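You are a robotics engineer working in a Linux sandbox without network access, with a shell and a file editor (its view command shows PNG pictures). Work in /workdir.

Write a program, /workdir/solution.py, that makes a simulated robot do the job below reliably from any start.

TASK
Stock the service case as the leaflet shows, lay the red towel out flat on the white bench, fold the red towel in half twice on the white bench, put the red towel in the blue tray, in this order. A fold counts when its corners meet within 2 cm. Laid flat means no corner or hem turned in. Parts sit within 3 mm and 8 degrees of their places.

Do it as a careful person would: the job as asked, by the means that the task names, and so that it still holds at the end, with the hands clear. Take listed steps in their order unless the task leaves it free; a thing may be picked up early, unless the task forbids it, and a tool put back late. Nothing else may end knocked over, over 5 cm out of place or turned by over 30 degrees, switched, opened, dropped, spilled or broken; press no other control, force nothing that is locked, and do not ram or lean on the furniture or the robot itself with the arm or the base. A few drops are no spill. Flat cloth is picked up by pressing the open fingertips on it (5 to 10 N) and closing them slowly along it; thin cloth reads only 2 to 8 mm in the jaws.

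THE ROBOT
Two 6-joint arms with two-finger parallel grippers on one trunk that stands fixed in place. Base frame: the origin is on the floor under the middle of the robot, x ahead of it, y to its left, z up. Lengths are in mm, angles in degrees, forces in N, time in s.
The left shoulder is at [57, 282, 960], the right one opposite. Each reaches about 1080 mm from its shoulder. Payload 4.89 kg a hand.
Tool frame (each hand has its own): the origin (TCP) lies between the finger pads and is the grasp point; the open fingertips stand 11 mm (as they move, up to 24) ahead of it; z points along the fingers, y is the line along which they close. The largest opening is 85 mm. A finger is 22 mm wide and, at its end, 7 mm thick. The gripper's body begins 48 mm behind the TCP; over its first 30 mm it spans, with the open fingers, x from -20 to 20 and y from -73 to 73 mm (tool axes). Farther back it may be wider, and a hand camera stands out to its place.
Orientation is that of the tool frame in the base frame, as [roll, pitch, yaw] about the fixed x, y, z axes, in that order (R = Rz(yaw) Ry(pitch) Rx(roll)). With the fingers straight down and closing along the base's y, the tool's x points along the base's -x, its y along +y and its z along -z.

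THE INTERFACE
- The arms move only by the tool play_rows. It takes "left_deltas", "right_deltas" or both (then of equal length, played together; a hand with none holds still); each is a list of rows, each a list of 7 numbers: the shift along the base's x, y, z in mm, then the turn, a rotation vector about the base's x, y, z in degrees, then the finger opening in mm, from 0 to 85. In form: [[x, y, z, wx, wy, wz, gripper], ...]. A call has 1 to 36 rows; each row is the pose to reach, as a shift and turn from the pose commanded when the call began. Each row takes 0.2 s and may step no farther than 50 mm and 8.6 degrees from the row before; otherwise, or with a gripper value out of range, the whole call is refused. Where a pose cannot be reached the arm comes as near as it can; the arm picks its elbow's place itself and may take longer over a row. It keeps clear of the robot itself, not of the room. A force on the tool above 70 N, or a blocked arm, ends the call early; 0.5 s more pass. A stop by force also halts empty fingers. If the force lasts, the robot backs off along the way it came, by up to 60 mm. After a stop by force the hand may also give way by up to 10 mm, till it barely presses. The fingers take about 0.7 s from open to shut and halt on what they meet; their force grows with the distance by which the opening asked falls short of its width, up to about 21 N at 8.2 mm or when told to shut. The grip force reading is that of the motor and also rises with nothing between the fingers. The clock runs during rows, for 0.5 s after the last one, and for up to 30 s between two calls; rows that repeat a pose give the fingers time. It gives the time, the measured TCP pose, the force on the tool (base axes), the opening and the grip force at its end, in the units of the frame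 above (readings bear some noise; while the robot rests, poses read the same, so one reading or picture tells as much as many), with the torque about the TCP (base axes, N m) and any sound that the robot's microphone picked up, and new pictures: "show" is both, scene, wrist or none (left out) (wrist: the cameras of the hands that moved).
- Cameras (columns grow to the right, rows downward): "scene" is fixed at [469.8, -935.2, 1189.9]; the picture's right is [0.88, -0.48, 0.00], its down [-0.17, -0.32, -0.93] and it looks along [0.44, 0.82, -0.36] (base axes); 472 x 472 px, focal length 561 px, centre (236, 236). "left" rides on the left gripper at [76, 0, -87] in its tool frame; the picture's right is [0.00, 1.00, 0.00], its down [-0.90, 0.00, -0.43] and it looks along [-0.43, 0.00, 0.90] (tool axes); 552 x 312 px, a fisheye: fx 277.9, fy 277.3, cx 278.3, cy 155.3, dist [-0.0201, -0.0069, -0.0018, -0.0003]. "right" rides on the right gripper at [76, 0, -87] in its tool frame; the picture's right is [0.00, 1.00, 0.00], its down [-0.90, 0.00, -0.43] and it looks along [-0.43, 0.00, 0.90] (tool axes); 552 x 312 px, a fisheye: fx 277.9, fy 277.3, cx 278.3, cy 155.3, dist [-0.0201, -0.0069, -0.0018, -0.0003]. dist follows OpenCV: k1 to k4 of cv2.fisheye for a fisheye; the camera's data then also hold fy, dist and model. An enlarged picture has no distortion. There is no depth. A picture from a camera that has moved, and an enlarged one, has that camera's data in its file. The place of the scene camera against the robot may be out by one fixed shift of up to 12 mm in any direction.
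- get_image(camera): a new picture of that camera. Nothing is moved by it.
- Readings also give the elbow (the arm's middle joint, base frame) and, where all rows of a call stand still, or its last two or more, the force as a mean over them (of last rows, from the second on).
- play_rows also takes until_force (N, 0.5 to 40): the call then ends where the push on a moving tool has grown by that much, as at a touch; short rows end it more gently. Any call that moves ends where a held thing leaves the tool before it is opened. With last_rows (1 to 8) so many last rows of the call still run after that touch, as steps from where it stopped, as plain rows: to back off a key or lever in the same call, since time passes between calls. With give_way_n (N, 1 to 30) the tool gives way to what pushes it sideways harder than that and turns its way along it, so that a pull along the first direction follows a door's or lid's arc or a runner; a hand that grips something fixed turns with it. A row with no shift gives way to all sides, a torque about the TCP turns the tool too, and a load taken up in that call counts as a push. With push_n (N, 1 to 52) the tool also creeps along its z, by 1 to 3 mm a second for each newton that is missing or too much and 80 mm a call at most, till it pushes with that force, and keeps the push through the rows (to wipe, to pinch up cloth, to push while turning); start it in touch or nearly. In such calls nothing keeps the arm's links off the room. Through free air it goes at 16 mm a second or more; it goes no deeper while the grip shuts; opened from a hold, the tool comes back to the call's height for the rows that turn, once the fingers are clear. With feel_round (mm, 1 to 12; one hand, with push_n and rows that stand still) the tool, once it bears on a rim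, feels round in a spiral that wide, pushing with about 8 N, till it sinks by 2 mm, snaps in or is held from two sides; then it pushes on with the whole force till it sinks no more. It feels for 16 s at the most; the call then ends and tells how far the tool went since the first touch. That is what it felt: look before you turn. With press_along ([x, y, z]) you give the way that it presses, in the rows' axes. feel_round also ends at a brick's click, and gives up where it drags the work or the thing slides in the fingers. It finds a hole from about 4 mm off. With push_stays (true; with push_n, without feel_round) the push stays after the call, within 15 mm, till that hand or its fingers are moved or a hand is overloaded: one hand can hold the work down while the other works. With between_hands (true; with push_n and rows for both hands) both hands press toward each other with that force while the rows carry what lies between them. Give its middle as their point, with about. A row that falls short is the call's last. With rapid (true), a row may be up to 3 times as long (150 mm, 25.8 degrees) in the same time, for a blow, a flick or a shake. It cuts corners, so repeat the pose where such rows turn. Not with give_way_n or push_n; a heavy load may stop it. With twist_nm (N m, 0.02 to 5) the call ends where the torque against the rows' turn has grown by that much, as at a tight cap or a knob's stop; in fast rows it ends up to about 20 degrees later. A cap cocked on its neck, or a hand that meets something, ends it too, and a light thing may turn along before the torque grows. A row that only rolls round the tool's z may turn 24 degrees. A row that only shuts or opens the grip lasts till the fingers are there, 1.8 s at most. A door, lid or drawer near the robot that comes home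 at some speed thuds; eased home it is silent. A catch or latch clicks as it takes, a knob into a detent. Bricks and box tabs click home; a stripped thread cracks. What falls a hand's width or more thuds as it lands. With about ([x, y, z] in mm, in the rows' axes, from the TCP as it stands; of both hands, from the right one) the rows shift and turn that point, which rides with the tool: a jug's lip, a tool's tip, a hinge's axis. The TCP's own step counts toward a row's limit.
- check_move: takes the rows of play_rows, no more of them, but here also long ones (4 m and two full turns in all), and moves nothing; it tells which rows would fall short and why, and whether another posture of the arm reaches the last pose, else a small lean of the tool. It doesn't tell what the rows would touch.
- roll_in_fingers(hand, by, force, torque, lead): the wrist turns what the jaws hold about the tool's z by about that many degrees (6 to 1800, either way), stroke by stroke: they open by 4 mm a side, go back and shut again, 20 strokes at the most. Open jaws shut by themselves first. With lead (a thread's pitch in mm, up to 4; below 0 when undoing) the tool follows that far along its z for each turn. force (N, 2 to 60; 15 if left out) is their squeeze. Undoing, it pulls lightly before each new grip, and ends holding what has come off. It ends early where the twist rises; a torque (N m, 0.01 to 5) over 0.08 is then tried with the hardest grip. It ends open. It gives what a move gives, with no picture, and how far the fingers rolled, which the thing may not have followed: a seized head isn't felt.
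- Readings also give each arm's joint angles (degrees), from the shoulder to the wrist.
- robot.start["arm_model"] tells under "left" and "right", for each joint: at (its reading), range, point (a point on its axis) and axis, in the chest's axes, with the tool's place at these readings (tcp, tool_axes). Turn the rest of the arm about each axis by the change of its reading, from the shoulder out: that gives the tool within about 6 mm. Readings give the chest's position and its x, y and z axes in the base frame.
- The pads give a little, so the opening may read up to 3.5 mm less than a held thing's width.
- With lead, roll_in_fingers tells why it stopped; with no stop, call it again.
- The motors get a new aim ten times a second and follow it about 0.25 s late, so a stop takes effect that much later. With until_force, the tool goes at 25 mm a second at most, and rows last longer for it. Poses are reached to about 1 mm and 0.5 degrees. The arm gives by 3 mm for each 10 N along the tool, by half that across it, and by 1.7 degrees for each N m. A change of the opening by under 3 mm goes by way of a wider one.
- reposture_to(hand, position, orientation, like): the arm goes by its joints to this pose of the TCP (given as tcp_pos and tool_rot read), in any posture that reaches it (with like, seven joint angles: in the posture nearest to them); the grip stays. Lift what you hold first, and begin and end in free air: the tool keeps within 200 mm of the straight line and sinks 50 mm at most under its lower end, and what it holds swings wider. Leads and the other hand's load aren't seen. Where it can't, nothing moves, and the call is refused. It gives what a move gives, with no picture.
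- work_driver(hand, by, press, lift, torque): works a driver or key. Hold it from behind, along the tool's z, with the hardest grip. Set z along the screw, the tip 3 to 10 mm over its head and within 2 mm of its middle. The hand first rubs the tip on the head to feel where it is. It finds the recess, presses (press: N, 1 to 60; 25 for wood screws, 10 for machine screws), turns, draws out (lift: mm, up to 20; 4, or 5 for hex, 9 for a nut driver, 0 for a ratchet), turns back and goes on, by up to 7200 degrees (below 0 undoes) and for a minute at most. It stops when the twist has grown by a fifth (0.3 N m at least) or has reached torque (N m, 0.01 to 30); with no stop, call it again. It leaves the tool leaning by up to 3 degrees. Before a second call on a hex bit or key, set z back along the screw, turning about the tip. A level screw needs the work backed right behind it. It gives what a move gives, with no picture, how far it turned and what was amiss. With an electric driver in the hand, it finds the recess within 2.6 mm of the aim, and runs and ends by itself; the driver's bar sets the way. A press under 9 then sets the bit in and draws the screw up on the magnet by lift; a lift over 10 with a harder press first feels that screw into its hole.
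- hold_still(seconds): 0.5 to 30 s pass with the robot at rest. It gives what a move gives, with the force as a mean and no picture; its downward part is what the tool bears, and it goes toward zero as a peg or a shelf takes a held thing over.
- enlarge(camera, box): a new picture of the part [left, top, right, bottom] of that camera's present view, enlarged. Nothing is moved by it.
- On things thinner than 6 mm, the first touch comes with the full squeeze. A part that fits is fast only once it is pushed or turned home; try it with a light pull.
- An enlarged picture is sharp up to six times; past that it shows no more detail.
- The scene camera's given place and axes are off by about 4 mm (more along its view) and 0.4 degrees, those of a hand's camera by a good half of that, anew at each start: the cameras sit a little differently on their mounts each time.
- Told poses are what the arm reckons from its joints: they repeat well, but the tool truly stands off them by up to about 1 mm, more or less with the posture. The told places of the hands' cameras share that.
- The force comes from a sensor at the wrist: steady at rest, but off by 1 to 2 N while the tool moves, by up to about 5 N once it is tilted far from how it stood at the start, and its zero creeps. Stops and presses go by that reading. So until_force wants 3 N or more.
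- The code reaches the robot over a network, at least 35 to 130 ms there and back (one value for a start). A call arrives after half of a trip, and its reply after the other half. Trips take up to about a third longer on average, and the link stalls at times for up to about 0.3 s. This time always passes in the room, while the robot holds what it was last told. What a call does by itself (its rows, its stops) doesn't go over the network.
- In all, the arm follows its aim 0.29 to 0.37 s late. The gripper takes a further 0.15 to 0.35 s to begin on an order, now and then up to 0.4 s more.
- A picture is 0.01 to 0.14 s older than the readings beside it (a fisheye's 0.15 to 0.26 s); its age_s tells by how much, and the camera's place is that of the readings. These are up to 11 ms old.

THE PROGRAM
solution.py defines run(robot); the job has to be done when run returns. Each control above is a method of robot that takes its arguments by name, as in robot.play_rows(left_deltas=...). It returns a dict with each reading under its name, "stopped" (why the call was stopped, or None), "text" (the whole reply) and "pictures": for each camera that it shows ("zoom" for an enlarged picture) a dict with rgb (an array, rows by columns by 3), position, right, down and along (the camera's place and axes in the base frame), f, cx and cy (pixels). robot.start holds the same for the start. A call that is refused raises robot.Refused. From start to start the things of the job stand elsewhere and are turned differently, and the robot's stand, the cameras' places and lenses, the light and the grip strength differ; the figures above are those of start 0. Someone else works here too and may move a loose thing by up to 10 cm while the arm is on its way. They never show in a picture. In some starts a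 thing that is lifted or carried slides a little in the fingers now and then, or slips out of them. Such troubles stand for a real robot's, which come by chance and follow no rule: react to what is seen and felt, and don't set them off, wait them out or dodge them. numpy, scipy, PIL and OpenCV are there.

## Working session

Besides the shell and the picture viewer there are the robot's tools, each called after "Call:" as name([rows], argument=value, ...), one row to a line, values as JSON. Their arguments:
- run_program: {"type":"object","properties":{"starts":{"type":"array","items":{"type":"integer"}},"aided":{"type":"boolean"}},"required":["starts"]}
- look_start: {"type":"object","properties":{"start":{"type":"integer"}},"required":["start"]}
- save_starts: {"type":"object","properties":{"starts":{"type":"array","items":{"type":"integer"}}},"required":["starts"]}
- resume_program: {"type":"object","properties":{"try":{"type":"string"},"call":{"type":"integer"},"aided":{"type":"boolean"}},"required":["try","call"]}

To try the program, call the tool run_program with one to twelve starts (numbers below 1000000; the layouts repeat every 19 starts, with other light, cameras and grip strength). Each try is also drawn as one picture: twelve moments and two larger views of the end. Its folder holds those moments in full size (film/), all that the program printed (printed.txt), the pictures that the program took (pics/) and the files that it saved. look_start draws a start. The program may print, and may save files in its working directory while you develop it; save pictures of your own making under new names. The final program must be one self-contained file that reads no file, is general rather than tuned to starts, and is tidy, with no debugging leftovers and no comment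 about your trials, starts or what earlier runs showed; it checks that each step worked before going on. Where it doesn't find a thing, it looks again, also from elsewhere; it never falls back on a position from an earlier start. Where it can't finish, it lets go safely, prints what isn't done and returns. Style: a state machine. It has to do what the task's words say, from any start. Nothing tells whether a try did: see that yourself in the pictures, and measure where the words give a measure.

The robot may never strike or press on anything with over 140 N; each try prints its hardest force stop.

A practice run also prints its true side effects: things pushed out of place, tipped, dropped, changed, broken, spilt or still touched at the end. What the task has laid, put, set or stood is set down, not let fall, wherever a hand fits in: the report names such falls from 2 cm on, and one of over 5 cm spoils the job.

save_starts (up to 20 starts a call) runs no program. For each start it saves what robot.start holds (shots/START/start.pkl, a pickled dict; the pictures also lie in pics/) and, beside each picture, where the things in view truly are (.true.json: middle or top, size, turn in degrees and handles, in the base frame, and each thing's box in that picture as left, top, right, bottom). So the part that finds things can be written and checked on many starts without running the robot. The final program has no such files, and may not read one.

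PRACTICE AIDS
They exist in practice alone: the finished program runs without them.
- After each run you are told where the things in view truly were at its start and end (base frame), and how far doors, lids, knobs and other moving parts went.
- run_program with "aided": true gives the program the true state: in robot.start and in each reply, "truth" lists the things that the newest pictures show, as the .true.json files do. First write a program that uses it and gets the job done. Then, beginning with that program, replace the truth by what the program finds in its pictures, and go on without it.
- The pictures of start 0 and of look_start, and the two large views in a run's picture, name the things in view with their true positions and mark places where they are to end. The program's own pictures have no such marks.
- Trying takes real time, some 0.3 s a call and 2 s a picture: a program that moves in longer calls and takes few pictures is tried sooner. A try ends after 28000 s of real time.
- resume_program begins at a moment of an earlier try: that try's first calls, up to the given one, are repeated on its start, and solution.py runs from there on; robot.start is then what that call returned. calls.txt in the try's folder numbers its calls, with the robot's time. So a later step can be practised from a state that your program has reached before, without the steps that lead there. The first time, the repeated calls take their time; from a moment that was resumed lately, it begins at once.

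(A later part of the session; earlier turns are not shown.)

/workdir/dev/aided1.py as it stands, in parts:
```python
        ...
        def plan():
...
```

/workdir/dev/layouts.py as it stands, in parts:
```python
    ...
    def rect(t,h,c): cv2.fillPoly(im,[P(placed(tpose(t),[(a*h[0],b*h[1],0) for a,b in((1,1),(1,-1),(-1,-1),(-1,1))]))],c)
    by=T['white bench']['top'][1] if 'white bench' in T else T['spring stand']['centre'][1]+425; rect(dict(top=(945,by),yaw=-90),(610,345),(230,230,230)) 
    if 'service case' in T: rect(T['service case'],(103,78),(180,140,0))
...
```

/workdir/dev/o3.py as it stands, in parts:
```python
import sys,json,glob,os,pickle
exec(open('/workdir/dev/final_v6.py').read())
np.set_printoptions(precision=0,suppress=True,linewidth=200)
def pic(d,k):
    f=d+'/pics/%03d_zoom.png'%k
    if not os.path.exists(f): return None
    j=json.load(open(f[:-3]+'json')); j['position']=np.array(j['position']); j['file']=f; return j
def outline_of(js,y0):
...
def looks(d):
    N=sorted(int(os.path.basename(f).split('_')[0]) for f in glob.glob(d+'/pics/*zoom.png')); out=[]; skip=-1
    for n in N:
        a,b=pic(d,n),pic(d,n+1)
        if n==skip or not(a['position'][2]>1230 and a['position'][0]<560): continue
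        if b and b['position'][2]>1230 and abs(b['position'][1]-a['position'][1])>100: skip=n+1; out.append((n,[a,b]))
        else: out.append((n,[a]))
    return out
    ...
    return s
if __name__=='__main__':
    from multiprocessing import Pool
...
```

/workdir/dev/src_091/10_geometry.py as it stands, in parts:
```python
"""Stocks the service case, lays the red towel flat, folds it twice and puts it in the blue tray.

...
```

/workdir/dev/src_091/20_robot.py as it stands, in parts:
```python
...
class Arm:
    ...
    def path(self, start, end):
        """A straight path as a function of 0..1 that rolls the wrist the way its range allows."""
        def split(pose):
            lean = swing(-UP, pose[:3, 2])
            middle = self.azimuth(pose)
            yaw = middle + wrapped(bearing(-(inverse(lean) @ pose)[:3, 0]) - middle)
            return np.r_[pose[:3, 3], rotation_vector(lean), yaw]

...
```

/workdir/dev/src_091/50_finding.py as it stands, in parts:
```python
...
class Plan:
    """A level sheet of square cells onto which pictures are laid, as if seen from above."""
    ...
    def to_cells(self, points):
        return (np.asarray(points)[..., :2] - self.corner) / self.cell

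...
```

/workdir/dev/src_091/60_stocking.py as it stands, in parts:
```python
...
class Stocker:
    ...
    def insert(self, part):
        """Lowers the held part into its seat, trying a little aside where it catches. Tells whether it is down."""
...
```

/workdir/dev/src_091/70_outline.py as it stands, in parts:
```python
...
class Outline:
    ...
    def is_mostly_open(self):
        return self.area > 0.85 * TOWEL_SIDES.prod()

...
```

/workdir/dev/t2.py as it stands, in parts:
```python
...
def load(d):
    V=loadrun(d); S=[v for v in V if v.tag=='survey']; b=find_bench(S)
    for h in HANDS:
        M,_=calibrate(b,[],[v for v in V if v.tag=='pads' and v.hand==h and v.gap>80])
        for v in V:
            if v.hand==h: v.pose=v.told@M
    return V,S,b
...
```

```bash
cd /workdir; python3 dev/o3.py 091; python3 - <<'E'
import sys; sys.path.insert(0,'dev')
from o3 import *
ims=[]
for d in sorted(glob.glob('/workdir/runs/091*')):
    best=None
    for n,js in looks(d):
        if len(js)<2: continue
        O=outline_of(js,js[0]['position'][1]-190)
        if O.is_mostly_open() and O.points[:,0].min()>592: best=n,O
    n,O=best; im=np.uint8(np.clip(O.im*170/np.median(O.im[...,2][O.depth>5]),0,255)).transpose(1,0,2)[::-1,::-1]; q=O.plan.to_cells(O.middle)
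    im=cv2.resize(cv2.getRectSubPix(np.ascontiguousarray(im),(360,400),(599-q[1],499-q[0])),(252,280),interpolation=cv2.INTER_AREA); cv2.putText(im,'%s %d'%(d[-3:],n),(70,140),0,.7,(255,255,255),2); ims.append(im)
cv2.imwrite('v/m.png',np.vstack([np.hstack(ims[i:i+6]) for i in (0,6)]))
E
```

```text
091_start181:  (28) (25).. 360Lx13 e 382L=5 e (51) (51) (26) (26) (26)
091_start191:  (29) (30)... 373C=4 e 393C=1 403L=3 406L=4 e (51) (50) (25) (26) (26) (26) (26)... (15) (15)..... 688Lx18 e 709L~3 718C=5 721C=5 e 740Cx13 749Lx12 752Lx12 e 773L~4 e (50) (50) (25) (25) (25)
091_start209:  (26) (26).. 347Lx7 e 369L=4 e (50) (51) (25) (26) (26)
091_start210:  (30) (30).... 427Cx8 e 447C=4 456L=2.. e (52) (51) (26) (26) (26)
091_start211:  (23) (23).. (88) e 391C=3 401L=3 404L=3 e (50) (50) (25) (25) (25)
091_start212:  (27) (26).. 367L=4 e 389L=3 e (51) (52) (26) (26) (26)
091_start213:  (24) (24)....... 495Cx21 e 515C=5 524L~8 527L~8 e 548Lx21 558Cx21 561Cx21 e 580C=4 589L=3 593L=3 e (51) (51) (26) (26) (26)
091_start214:  (22) (22).... 409Lx17 e 430L=4 e (48) (49) (24) (25) (25)
091_start215:  (22) (22).. 434Lx5 e 455L=3 e (52) (51) (26) (26) (26)
091_start216:  (21) (21)...... 423Lx18 e 444L=3 e (50) (51) (26) (26) (26)
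091_start217:  (23) (23).... 396C=6 e 416C=5 426L=4 429L=4 e (48) (49) (24) (24) (24)
091_start218:  (28) (28)... 373Lx20 e 395L=7 405Cx12 408Cx12 e 427Cx10 437L=6 440L=7 e 462L=7 e (49) (49) (24) (24) (24)
```

View /workdir/v/m.png

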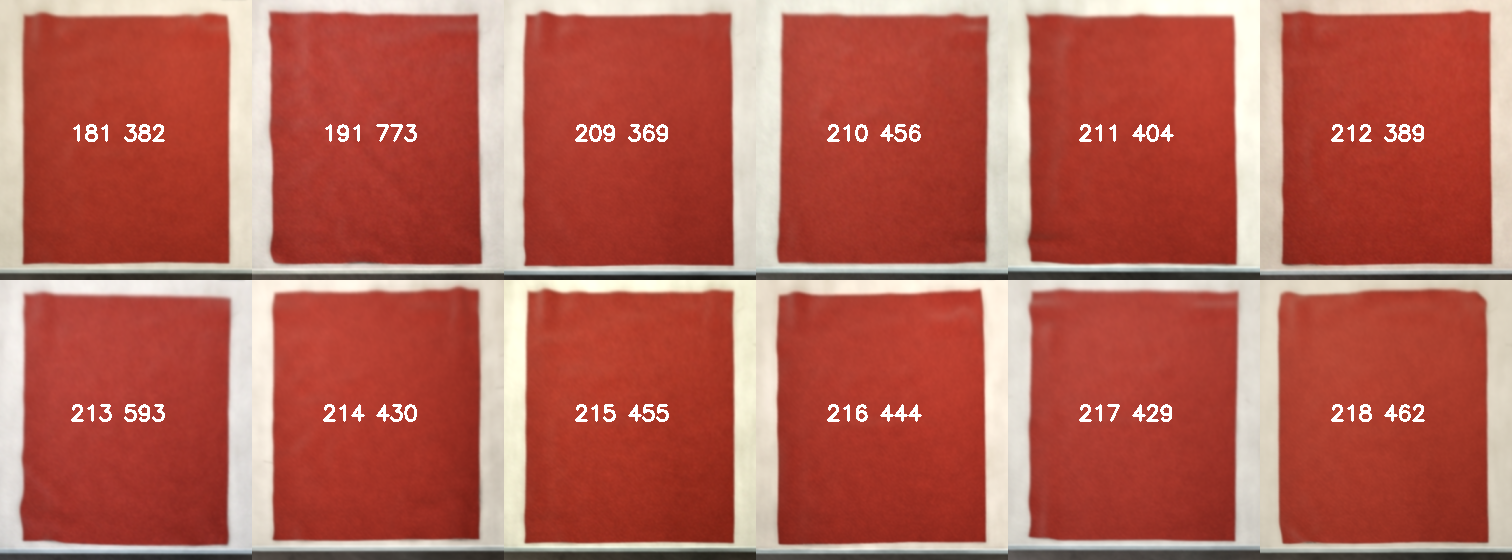

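View /workdir/runs/091_start217/film.png

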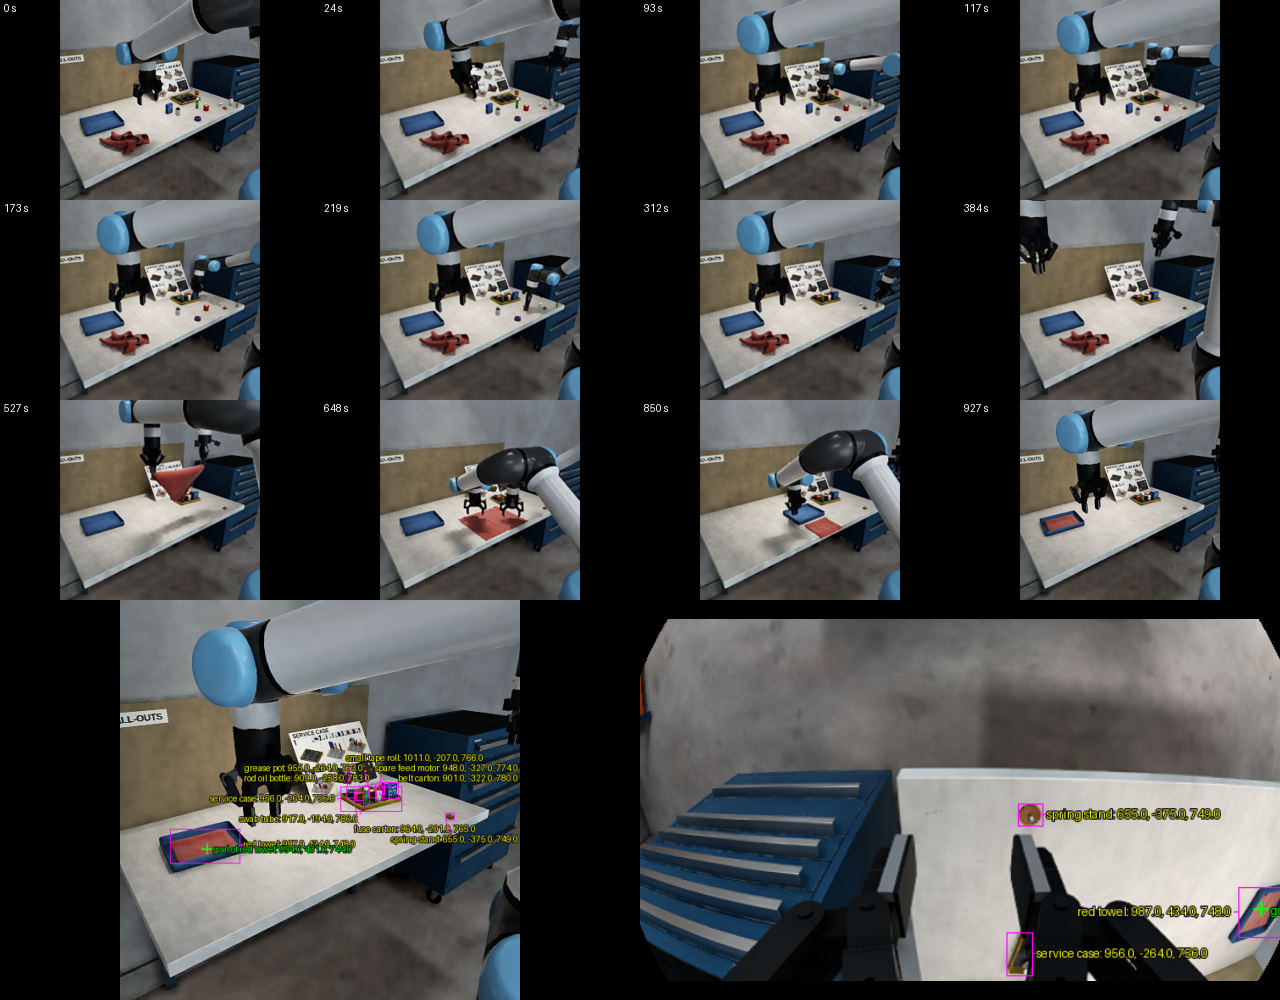

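```bash
cd /workdir; python3 - <<'E'
import sys; sys.path.insert(0,'dev')
from o3 import *
d='/workdir/runs/091_start217'; first=looks(d)[0][0]; ims=[]
for n in range(first,0,-1):
    j=pic(d,n)
    if not j: continue
    P=np.array([1003,-270,766.])-j['position']; z=P@j['along']; u,v=P@j['right']/z*j['f']+j['cx'],P@j['down']/z*j['f']+j['cy']; im=cv2.imread(j['file'])
    if z>0 and 20<u<im.shape[1]-20 and 20<v<im.shape[0]-20:
        s=int(170*j['f']/z); o=cv2.resize(cv2.getRectSubPix(im,(s,s),(u,v)),(300,300)); cv2.drawMarker(o,(150,150),(0,255,0),0,8); cv2.putText(o,'217 %d'%n,(2,20),0,.7,(255,255,255),2); ims.append(o)
    if len(ims)==2: break
d='/workdir/runs/091_start191'
for n in range(466,545):
    j=pic(d,n)
    if not j or pic(d,n-1): continue
    im=cv2.imread(j['file']); plan=Plan(np.array([900,150,742.]),350.,742.,2.333334); P=plan.points-j['position']; z=P@j['along']
    o=cv2.remap(cv2.GaussianBlur(im,(0,0),1),np.float32(P@j['right']/z*j['f']+j['cx']),np.float32(P@j['down']/z*j['f']+j['cy']),1).transpose(1,0,2)[::-1,::-1].copy(); cv2.putText(o,'191 %d'%n,(2,20),0,.7,(255,0,0),2); ims.append(o)
ims+=[ims[0]*0]*(-len(ims)%5)
cv2.imwrite('v/m.png',np.vstack([np.hstack(ims[i:i+5]) for i in range(0,len(ims),5)]))
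E
```

```text
(no output)
```

View /workdir/v/m.png

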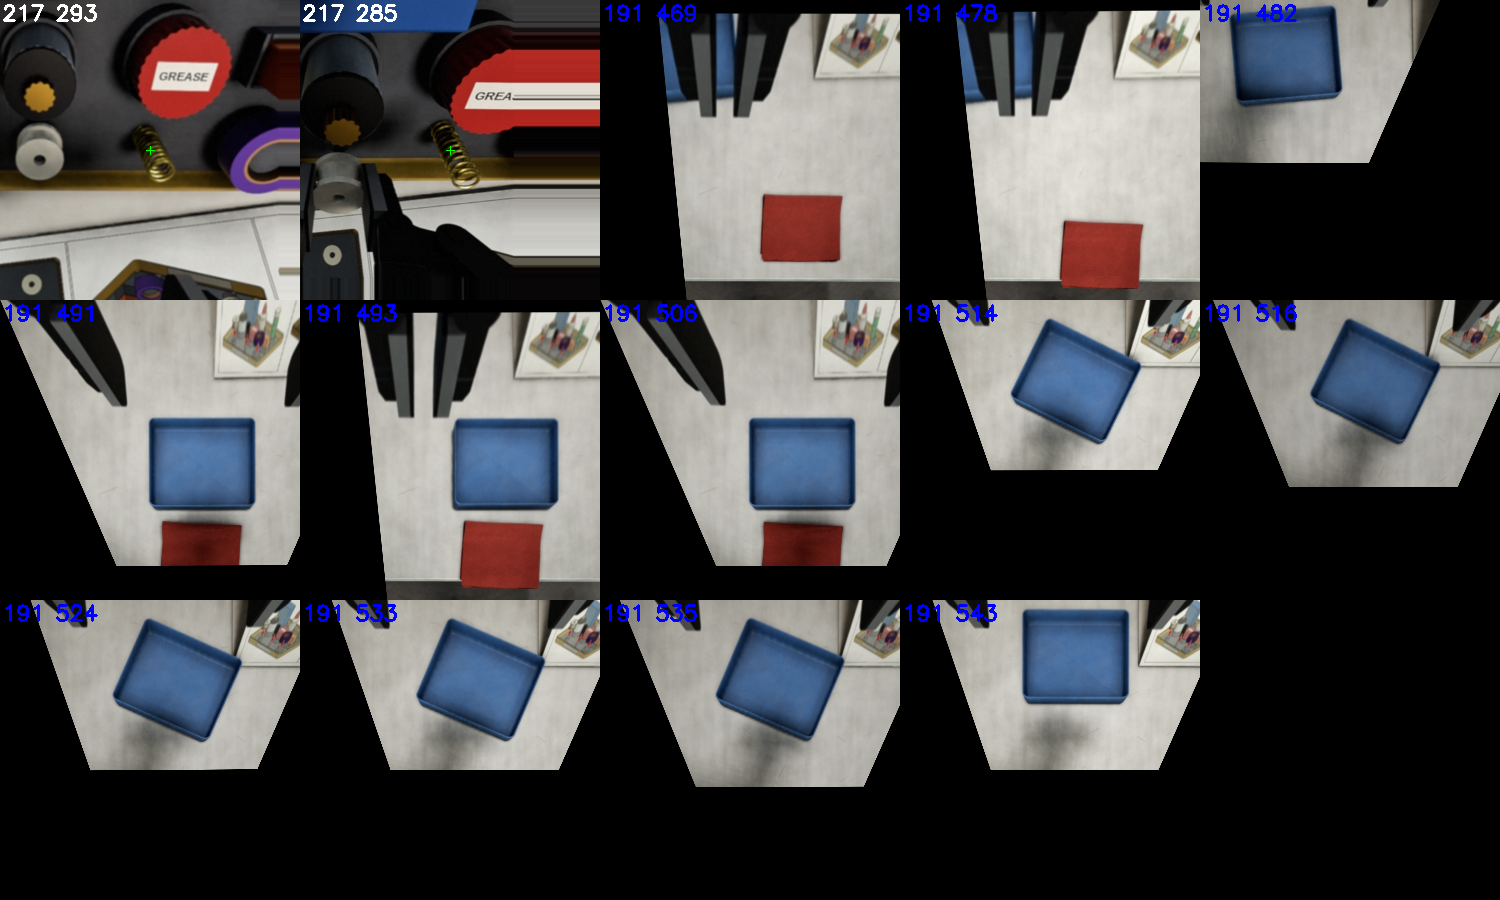

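```bash
cd /workdir; grep -n -i "leaflet" src/*.py | head; python3 - <<'E'
import sys; sys.path.insert(0,'dev')
from o3 import *
ims=[]; d='/workdir/runs/091_start191'
for n in (506,514,543,773):
    j=pic(d,n)
    im=cv2.imread(j['file']); plan=Plan(np.array([1050,50,742.]),200.,742.,1.); P=plan.points-j['position']; z=P@j['along']
    o=cv2.remap(im,np.float32(P@j['right']/z*j['f']+j['cx']),np.float32(P@j['down']/z*j['f']+j['cy']),1).transpose(1,0,2)[::-1,::-1].copy(); cv2.putText(o,'191 %d'%n,(2,20),0,.7,(255,0,0),2)
    cv2.line(o,(250,0),(250,400),(0,200,0)); cv2.line(o,(0,150),(400,150),(0,200,0)); ims.append(o); print(n,j['position'])
cv2.imwrite('v/m.png',np.hstack(ims))
E
```

```text
src/30_shapes.py:175:def leaflet():
src/30_shapes.py:176:    """The parts in the order of the leaflet's steps, with their seats as it shows them from above."""
src/55_scene.py:12:        self.parts = leaflet()
src/55_scene.py:141:    def leaflet_foot(self):
src/55_scene.py:142:        """The least x at which the leaflet, which leans behind the case, can stand."""
src/55_scene.py:149:        return min([self.leaflet_foot() - spot[0]] + [
src/55_scene.py:162:        foot = self.leaflet_foot()
506 [ 641.   30. 1100.]
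514 [ 823.  116. 1100.]
543 [ 823.  116. 1099.]
773 [ 512.  220. 1259.]
```

View /workdir/v/m.png

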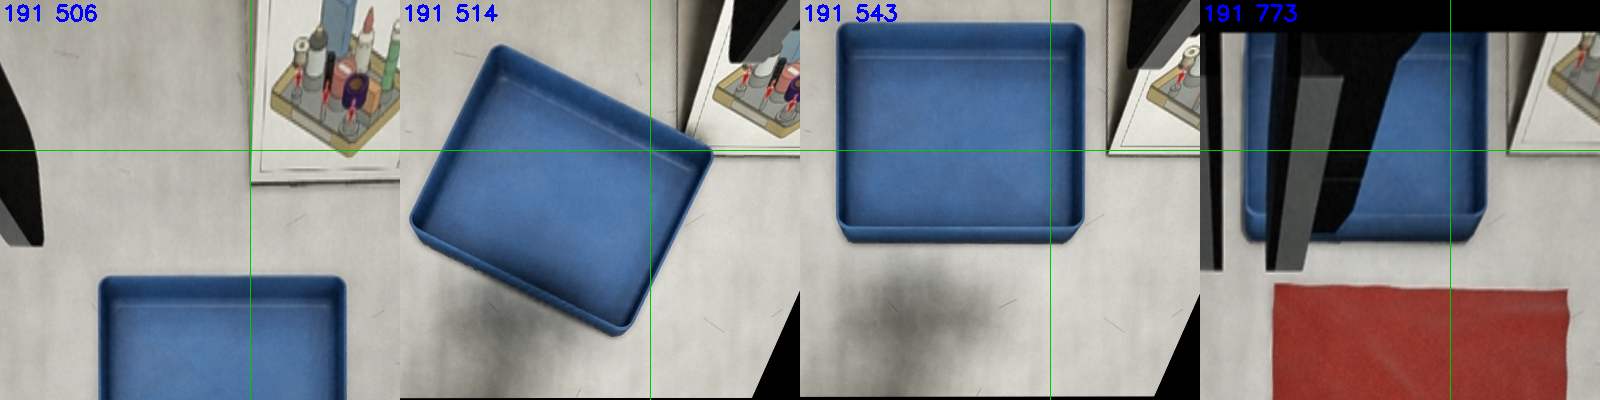

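```bash
cd /workdir; sed -n '1,60p;125,173p' src/55_scene.py; grep -n "BENCH_HALF =\|^TRAY" src/*.py; python3 - <<'E'
import sys; sys.path.insert(0,'dev')
from o3 import *
d='/workdir/runs/091_start191'
for n in range(1,30):
    j=pic(d,n)
    if j: print(n,j['position'],np.round(j['along'],2).tolist(),cv2.imread(j['file']).shape[:2],end='; ')
E
```

```text
# ---------------------------------------------------------------- what stands where

HALF_VIEWS = ((68, 0, 298, 215), (258, 0, 488, 215))
CLEAR_HEIGHT = BENCH_HEIGHT + 130    # an empty hand passes over everything on the bench


class Scene:
    """Where the things on the bench are, as last seen."""

    def __init__(self, rig):
        self.rig = rig
        self.parts = leaflet()
        self.stand = Part("spring stand", SPRING_STAND, mark=("orange", 6))
        self.bench = self.case = self.tray = None
        self.edge = None     # x of the bench's front edge
        self.towel = None    # x and y of the towel's middle
        # For each hand that holds the towel, the older hold first: its fingertips' pose in the frame of the held hem.
        self.towel_holds = {}
        self.lane = None     # y of the middle of the place where the towel is worked on
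        self.viewpoints = itertools.cycle([(0, 0, 0), (-55, 60, -15), (-30, -60, -25)])

    def sweep(self):
        """Pictures of the whole bench from both hands, each time from other places."""
        views, stations, offset = [], [(680, 0), (820, 5), (880, 25)], shift(*next(self.viewpoints))
        for tracks, order in (((130, -450), stations), ((450, -130), stations[::-1])):
            for x, lean in order:
                goals = {hand: offset @ tool_pose((x, y, BENCH_HEIGHT + 290), 0, lean) for hand, y in zip(HANDS, tracks)}
                self.rig.travel(goals, BENCH_HEIGHT + 260, WIDE_OPEN)
                views += [self.rig.look(hand, box) for hand in HANDS for box in HALF_VIEWS]
        return views

    def measure_bench(self, views):
        """Finds the bench, then sights straight down its front edge to learn how the cameras sit."""
        rig, bench = self.rig, find_bench(views)
        edge_views, pad_views = {hand: [] for hand in HANDS}, {hand: [] for hand in HANDS}
        below = {hand: placed(bench, (4 - BENCH_HALF[0], side * 280 - bench[1, 3], 0)) for hand, side in SIDE.items()}
        for yaw in (90, 0, -90):
            goals = {}
            for hand, side in SIDE.items():
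                camera = tool_pose((0, 0, 0), side * yaw, -10) @ rig.mount[hand]
                goals[hand] = tool_pose(below[hand] + 400 * UP - camera[:3, 3], side * yaw, -10)
            rig.go(goals, rest=2)
            for hand in HANDS:
                edge_views[hand].append(rig.look_at(hand, below[hand], 90))
                pad_views[hand].append(rig.look_at(hand, placed(rig.pose(hand), hand_boxes(WIDE_OPEN)[[0, 4]]), 10))
        errors = []
        for hand in HANDS:
            rig.mount_error[hand], error = calibrate(bench, edge_views[hand], pad_views[hand])
            errors.append(error)
            log("mount", hand, rig.mount_error[hand][:3, 3], rotation_vector(rig.mount_error[hand]) * 10, bench[0, 3] + error - 345)
        for view in views:
            view.pose = view.told @ rig.mount_error[view.hand]
        self.bench = shift(x=np.mean(errors)) @ bench
        self.edge = self.bench[0, 3] - BENCH_HALF[0]
        for arm in rig.arm.values():
            arm.bench = self.bench

    def identify(self, views):
        """Finds everything that is not yet in the case. Returns the names of what it misses."""
        finders = {"case": self.find_case, "tray": self.find_tray, "towel": self.find_towel}
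    def things(self, without=None):
        """The shapes and poses of the small things whose places are known."""
        return [(part.shape, part.pose) for part in (*self.parts, self.stand)
                if part.pose is not None and part is not without]

    def stock(self):
        return [(part.shape, part.pose) for part in self.parts if part.seated]

    def containers(self):
        return [(shape, pose) for shape, pose in ((CASE, self.case), (TRAY, self.tray)) if pose is not None]

    def neighbours(self, part):
        """The things that stand near enough to hide some of a part."""
        return [(shape, pose) for shape, pose in self.things(part) + self.containers()
                if length(placed(pose, shape.points) - part.pose[:3, 3]).min() < 110]

    def leaflet_foot(self):
        """The least x at which the leaflet, which leans behind the case, can stand."""
        return max(placed(self.case, CASE.points)[:, 0].max() + 8, self.bench[0, 3] + 105)

    def clearance(self, spot, without=None):
        """How far this spot of the bench is from the known things; below 0 under one of them."""
        footprints = [cv2.convexHull(np.float32(placed(pose, shape.points)[:, :2]))
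                      for shape, pose in self.things(without) + self.containers()]
        return min([self.leaflet_foot() - spot[0]] + [
            -cv2.pointPolygonTest(footprint, (float(spot[0]), float(spot[1])), True) for footprint in footprints])

    def free_spots(self, without):
        """The roomiest places on the near part of the bench."""
        def roominess(spot):
            return min(self.clearance(spot, without), length(spot[:2] - self.towel) - 190, 110)

        places = Plan((self.edge + 190, self.bench[1, 3]), np.array([100, 480]), self.case[2, 3], 60).points
        return sorted(places.reshape(-1, 3), key=roominess, reverse=True)[:5]

    def obstacles(self, near, without=None, reach=95):
        """Points on whatever stands round a place."""
        foot = self.leaflet_foot()
        ramp = [(foot + z / 2, self.case[1, 3] + y, BENCH_HEIGHT + z)
                for y in range(-340, 341, 17) for z in range(0, 280, 14)]
        points = np.vstack([ramp] + [placed(pose, shape.points) for shape, pose in self.things(without) + self.containers()])
        return points[length(points[:, :2] - near[:2]) < reach + points[:, 2] - BENCH_HEIGHT]

    def room(self, pose, gap):
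        """How far a hand at this tool pose stays from everything but the bench and the towel."""
        points = np.vstack([self.obstacles(near) for near in placed(pose, [(0, 0, 0), (65, 0, -100)])])
        return box_distance(hand_boxes(gap), placed(inverse(pose), points)).min(initial=99.0)


src/30_shapes.py:221:TRAY = Shape(Block("blue", 0, 30, (115, 95), 4, footed=False, corner=14), step=5.0)
src/30_shapes.py:222:BENCH_HALF = (345.0, 610.0)
2 [ 604.  130. 1117.] [0.43, 0.0, -0.9] (552, 552); 3 [ 604.  130. 1117.] [0.43, -0.0, -0.9] (552, 552); 4 [ 604. -449. 1118.] [0.43, -0.0, -0.9] (552, 552); 5 [ 604. -449. 1118.] [0.43, -0.0, -0.9] (552, 552); 7 [ 736.  130. 1110.] [0.51, -0.0, -0.86] (552, 552); 8 [ 736.  130. 1110.] [0.51, -0.0, -0.86] (552, 552); 10 [ 738. -449. 1111.] [0.5, 0.0, -0.86] (552, 552); 11 [ 738. -449. 1111.] [0.5, 0.0, -0.86] (552, 552); 13 [ 774.  129. 1077.] [0.77, 0.0, -0.64] (552, 552); 14 [ 774.  129. 1077.] [0.77, 0.0, -0.64] (552, 552); 15 [ 774. -449. 1077.] [0.77, 0.0, -0.63] (552, 552); 16 [ 774. -449. 1077.] [0.77, 0.0, -0.63] (552, 552); 19 [ 774.  450. 1077.] [0.77, -0.0, -0.63] (552, 552); 20 [ 774.  450. 1077.] [0.77, -0.0, -0.63] (552, 552); 21 [ 775. -128. 1077.] [0.77, -0.0, -0.64] (552, 552); 22 [ 775. -128. 1077.] [0.77, -0.0, -0.64] (552, 552); 24 [ 736.  449. 1111.] [0.51, 0.0, -0.86] (552, 552); 25 [ 736.  449. 1110.] [0.51, 0.0, -0.86] (552, 552); 26 [ 737. -129. 1111.] [0.51, 0.0, -0.86] (552, 552); 27 [ 737. -129. 1111.] [0.51, 0.0, -0.86] (552, 552); 
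```

```bash
cd /workdir; cat > dev/o6.py <<'E'
import sys; sys.path.insert(0,'/workdir/dev')
from o3 import *
D={}
for d in sorted(glob.glob('/workdir/runs/088*')+glob.glob('/workdir/runs/09[01]*')):
    s=int(d.split('start')[1])
    if s!=191: D[s%19]=d
def truth(k):
    T={}
    for f in glob.glob('/workdir/shots/%d/pics/*.true.json'%k):
        t=json.load(open(f)); t=t if isinstance(t,list) else t.get('things',t)
        for x in t: T[x['name']]=x
    return T
def lay(j,plan):
    im=cv2.GaussianBlur(cv2.imread(j['file']),(0,0),.8); P=plan.points-j['position']; z=P@j['along']
    return cv2.remap(im,np.float32(P@j['right']/z*j['f']+j['cx']),np.float32(P@j['down']/z*j['f']+j['cy']),1).transpose(1,0,2)[::-1,::-1].copy()
if __name__=='__main__':
    ims=[]
    for k,d in sorted(D.items()):
        T=truth(k); c=T['service case']['centre']; t=T['blue tray']; b=T['white bench']; g=lambda t:t.get('centre',t.get('top'))
        print(k,c[:2],g(t)[:2],g(b)[1],end=' | ')
        plan=Plan(np.array([1100,100,742.]),np.array([120,240]),742.,1.5); L=[x for x in looks(d) if len(x[1])==2]
        a=np.maximum(lay(pic(d,2),plan),lay(pic(d,3),plan)); e=lay(L[-1][1][0],plan)
        for o in (a,e):
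            u=int((340-c[1]-370)/1.5); cv2.line(o,(u,110),(u,160),(0,0,255))
            for y in range(-100,301,100): u=int((340-y)/1.5); cv2.line(o,(u,150),(u,160),(0,160,0))
        cv2.putText(a,'%d'%k,(2,20),0,.7,(0,0,255),2); ims.append(np.pad(np.vstack([a,e]),((0,6),(0,6),(0,0))))
    ims+=[ims[0]*0]*(-len(ims)%5)
    cv2.imwrite('/workdir/v/m.png',np.vstack([np.hstack(ims[i:i+5]) for i in range(0,len(ims),5)]))
E
python3 dev/o6.py
```

```text
0 [961.0, -314.0] [1090.0, 406.0] 50.0 | 1 [914.0, -401.0] [1107.0, 302.0] 50.0 | 2 [938.0, -344.0] [995.0, 208.0] -50.0 | 3 [913.0, -366.0] [1066.0, 171.0] -50.0 | 4 [973.0, -327.0] [990.0, 341.0] 50.0 | 5 [927.0, -224.0] [1109.0, 449.0] 150.0 | 6 [967.0, -349.0] [1097.0, 399.0] 50.0 | 7 [930.0, -302.0] [1008.0, 332.0] -50.0 | 8 [956.0, -264.0] [994.0, 432.0] 50.0 | 9 [943.0, -306.0] [1051.0, 266.0] 50.0 | 10 [878.0, -457.0] [1102.0, 252.0] -50.0 | 11 [928.0, -350.0] [973.0, 114.0] -100.0 | Traceback (most recent call last):
  File "/workdir/dev/o6.py", line 19, in <module>
    T=truth(k); c=T['service case']['centre']; t=T['blue tray']; b=T['white bench']; g=lambda t:t.get('centre',t.get('top'))
                                                                   ~^^^^^^^^^^^^^^^
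KeyError: 'white bench'
```

View /workdir/v/m.png

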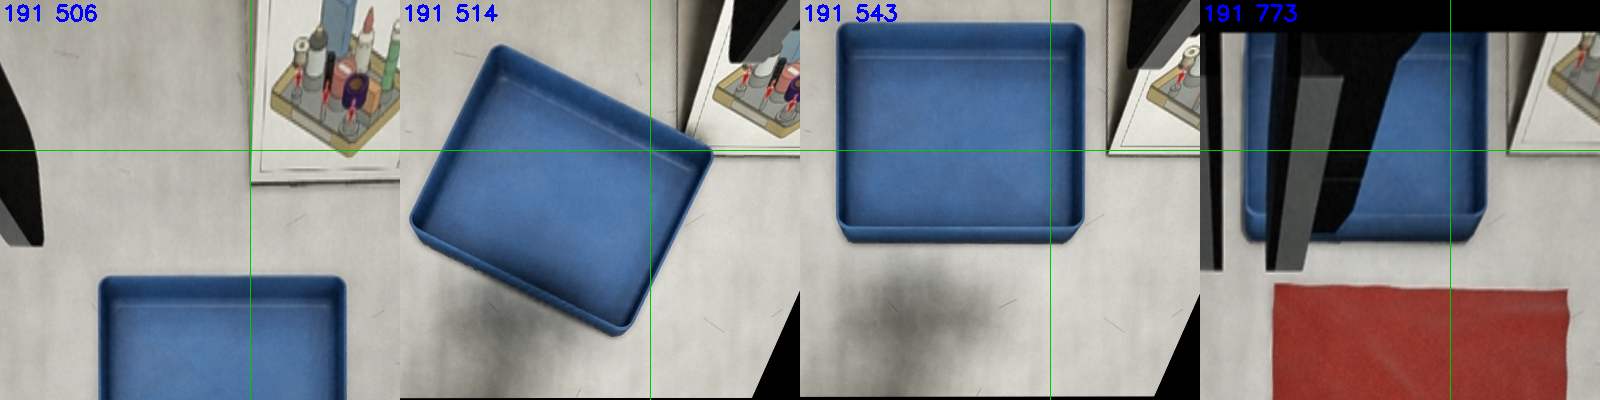

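```bash
cd /workdir; sed -i "s/b=T\['white bench'\]/b=T.get('white bench',{'top':[0,None]})/" dev/o6.py; python3 dev/o6.py
```

```text
0 [961.0, -314.0] [1090.0, 406.0] 50.0 | 1 [914.0, -401.0] [1107.0, 302.0] 50.0 | 2 [938.0, -344.0] [995.0, 208.0] -50.0 | 3 [913.0, -366.0] [1066.0, 171.0] -50.0 | 4 [973.0, -327.0] [990.0, 341.0] 50.0 | 5 [927.0, -224.0] [1109.0, 449.0] 150.0 | 6 [967.0, -349.0] [1097.0, 399.0] 50.0 | 7 [930.0, -302.0] [1008.0, 332.0] -50.0 | 8 [956.0, -264.0] [994.0, 432.0] 50.0 | 9 [943.0, -306.0] [1051.0, 266.0] 50.0 | 10 [878.0, -457.0] [1102.0, 252.0] -50.0 | 11 [928.0, -350.0] [973.0, 114.0] -100.0 | 12 [957.0, -478.0] [1062.0, 197.0] None | 13 [938.0, -231.0] [1051.0, 384.0] 50.0 | 14 [929.0, -284.0] [1068.0, 282.0] -50.0 | 15 [936.0, -394.0] [1011.0, 193.0] -50.0 | 16 [923.0, -286.0] [1088.0, 272.0] 50.0 | 17 [955.0, -374.0] [1040.0, 411.0] 50.0 | 18 [896.0, -84.0] [1003.0, 287.0] None | 
```

View /workdir/v/m.png

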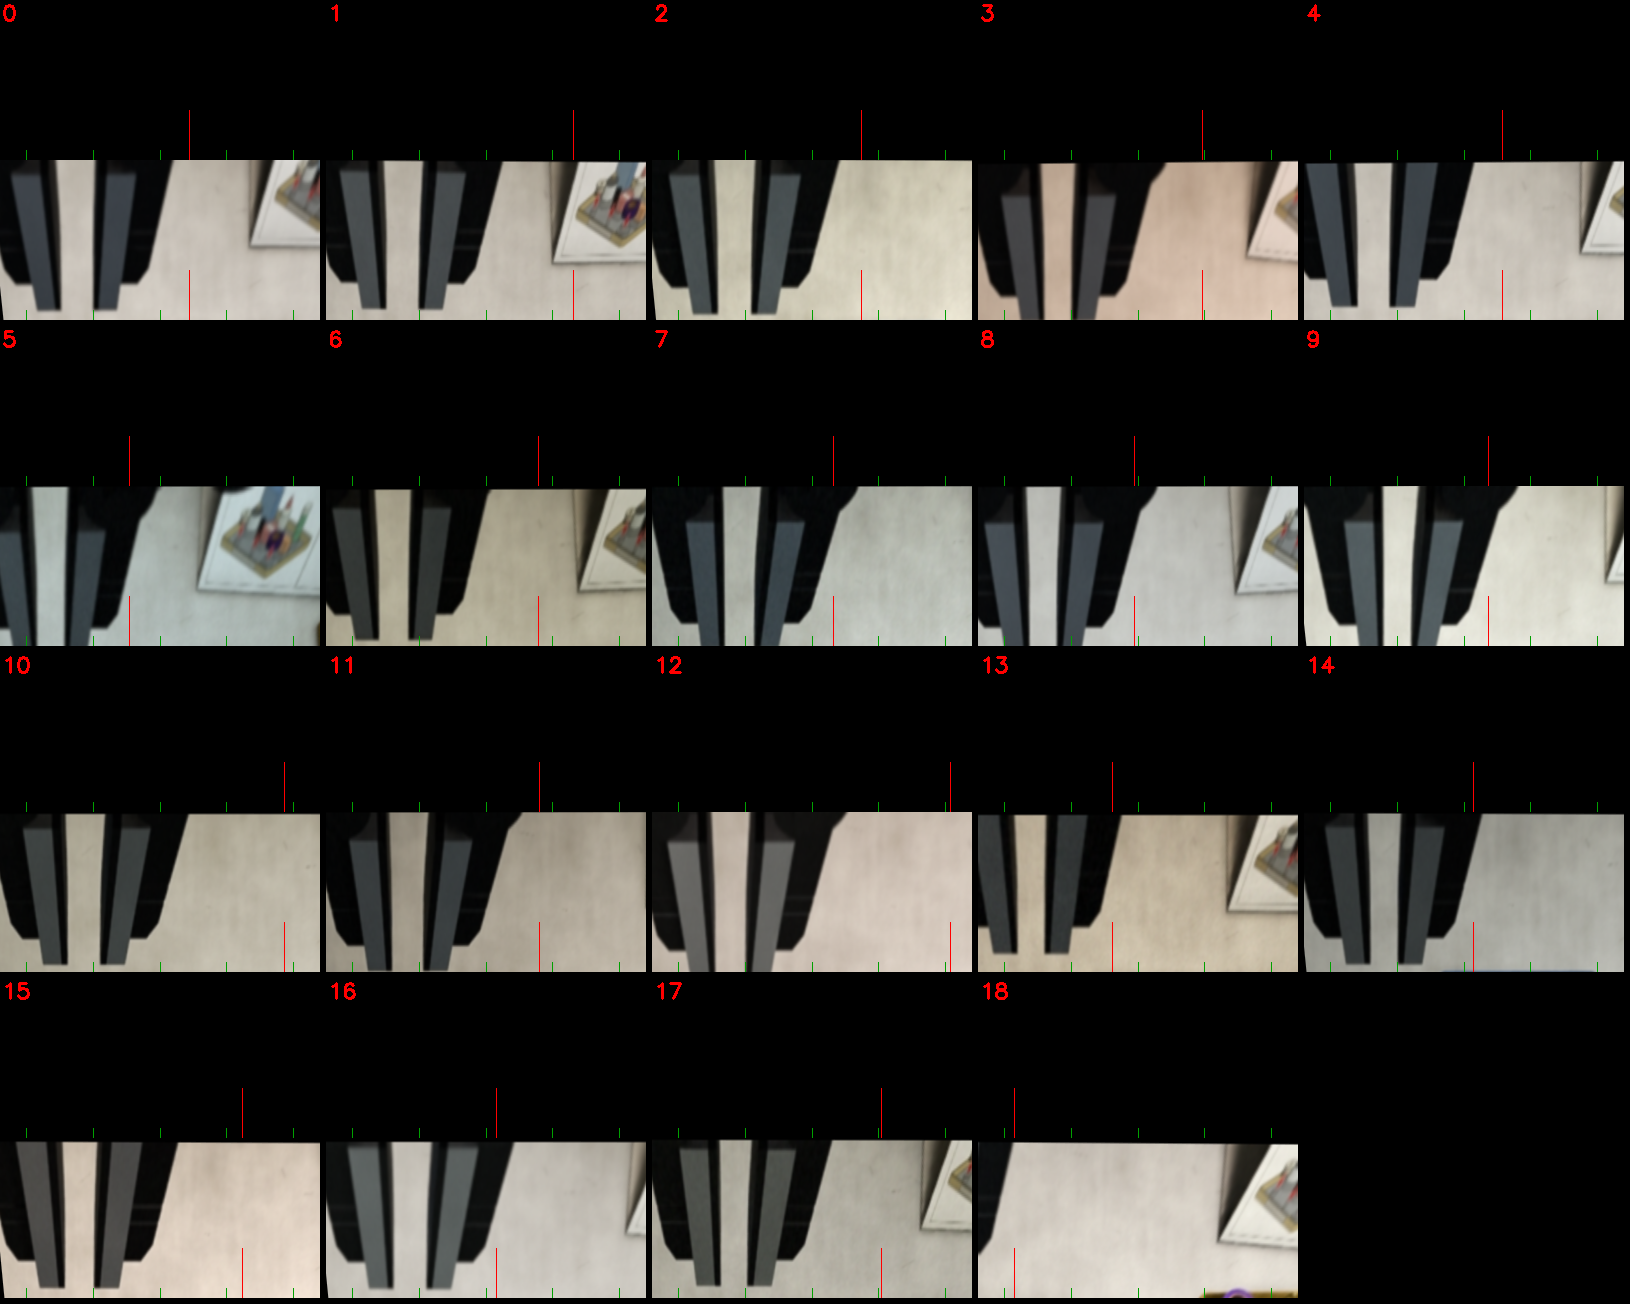

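```bash
cd /workdir; python3 - <<'E'
import sys; sys.path.insert(0,'dev')
from o6 import *
ims=[]
for d in sorted(glob.glob('/workdir/runs/091*'))+sorted(glob.glob('/workdir/runs/090*'))+sorted(glob.glob('/workdir/runs/088*')):
    plan=Plan(np.array([1090,-50,742.]),np.array([60,110]),742.,1.3); L=[x for x in looks(d) if len(x[1])==2]
    js=[j for j in (pic(d,n) for n in range(15,30)) if j and j['position'][0]>760 and abs(j['position'][1]+130)<20]
    a=np.max([lay(j,plan) for j in js],0); e=lay(L[-1][1][0],plan); o=np.vstack([a,e])
    cv2.putText(o,d[-12:-9]+' '+d[-3:],(2,88),0,.5,(0,0,255),1); ims.append(np.pad(o,((0,6),(0,6),(0,0))))
ims+=[ims[0]*0]*(-len(ims)%9)
cv2.imwrite('/workdir/v/m.png',np.vstack([np.hstack(ims[i:i+9]) for i in range(0,len(ims),9)]))
ims=[]
for r,ns in (('091_start191',(469,478,493,545)),('090_start184',(539,548,563,590)),('088_start189',(523,532,547,572))):
    d='/workdir/runs/'+r; L=[x for x in looks(d) if len(x[1])==2 and x[0]>=ns[0]][:4]
    for n,js in L:
        O=outline_of(js,js[0]['position'][1]-190); plan=Plan(np.array([*O.middle,744.]),np.array([100,110]),744.,.625)
        o=lay(js[0],plan); o=np.uint8(np.clip(o*(200/np.median(o[100:220,100:220,2])),0,255)); cv2.putText(o,'%s %d'%(r[-3:],n),(2,20),0,.7,(255,0,0),2); ims.append(o)
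cv2.imwrite('/workdir/v/a.png',np.vstack([np.hstack(ims[i:i+4]) for i in range(0,12,4)]))
E
grep -h -A6 "STATE fill_tray" runs/0[678]*/log.txt | grep layers | cut -d' ' -f4- | tr '\n' ' '; grep -h " over " runs/0[678]*/log.txt | sed 's/.*\(\[[^][]*\]\)$/\1/' | tr -d ' ' | tr '\n' ' '
```

```text
[4.5, 4.8] [5.3, 4.3] [7.3, 4.9] [5.1, 4.8] [4.3, 4.3] [4.5, 4.8] [6.0, 4.5] [4.7, 4.3] [7.1, 4.8] [6.8, 6.8] [7.2, 4.8] [7.2, 4.3] [4.0, 4.0] [6.5, 4.7] [4.8, 4.5] [4.8, 4.8] [5.1, 5.1] [6.4, 4.4] [4.3, 4.3] [4.8, 4.8] [4.8, 4.0] [4.8, 4.8] [6.8, 4.8] [4.0, 3.6] [6.0, 4.0] [4.4, 4.4] [4.4, 4.0] [5.6, 5.2] [4.8, 4.8] [5.9, 5.9] [4.8, 4.4] [5.2, 4.4] [4.4, 4.7] [4.4, 4.0] [5.2, 4.8] [5.2, 5.2] [4.4, 4.1] [4.1, 4.1] [4.4, 3.9] [4.0, 4.0] [5.2, 4.8] [4.9, 4.3] [4.7, 4.0] [6.4, 4.5] [4.4, 4.1] [5.2, 4.8] [4.8, 4.5] [4.8,3.9] [3.1,4.1] [4.5,3.9] [5.3,3.9] [4.8,4.4] [4.2,4.2] [4.1,4.1] [4.1,4.1] [3.9,3.9] [5.2,4.5] [4.6,4.2] [4.1,4.1] [3.6,3.9] [4.0,4.0] [5.1,4.3] [4.0,4.0] [4.0,4.0] [3.8,3.8] [4.0,4.0] [3.9,3.9] [5.2,4.3] [4.8,4.5] [4.8,4.5] [5.3,4.1] [4.0,4.0] [4.3,4.0] [4.0,4.0] [4.0,4.0] [4.3,3.9] [5.3,4.4] [4.1,4.1] [4.0,4.0] [4.0,4.0] [4.8,4.5] [5.2,4.4] [4.5,4.5] [4.0,3.6] [4.0,4.0] [4.0,4.0] [4.0,4.0] [4.4,4.0] [4.0,4.0] [4.4,4.0] [4.0,4.0] [4.4,4.0] [3.9,3.9] [4.0,4.0] [4.4,4.0] [3.9,3.9] [3.9,3.9] [3.9,3.9] [4.4,4.0] [4.1,4.1] [4.1,4.1] [3.9,3.9] [4.0,4.0] [4.5,4.0] [4.1,4.1] [4.0,4.0] [4.0,4.0] [4.1,4.1] [4.0,4.0] [4.5,4.5] 
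```

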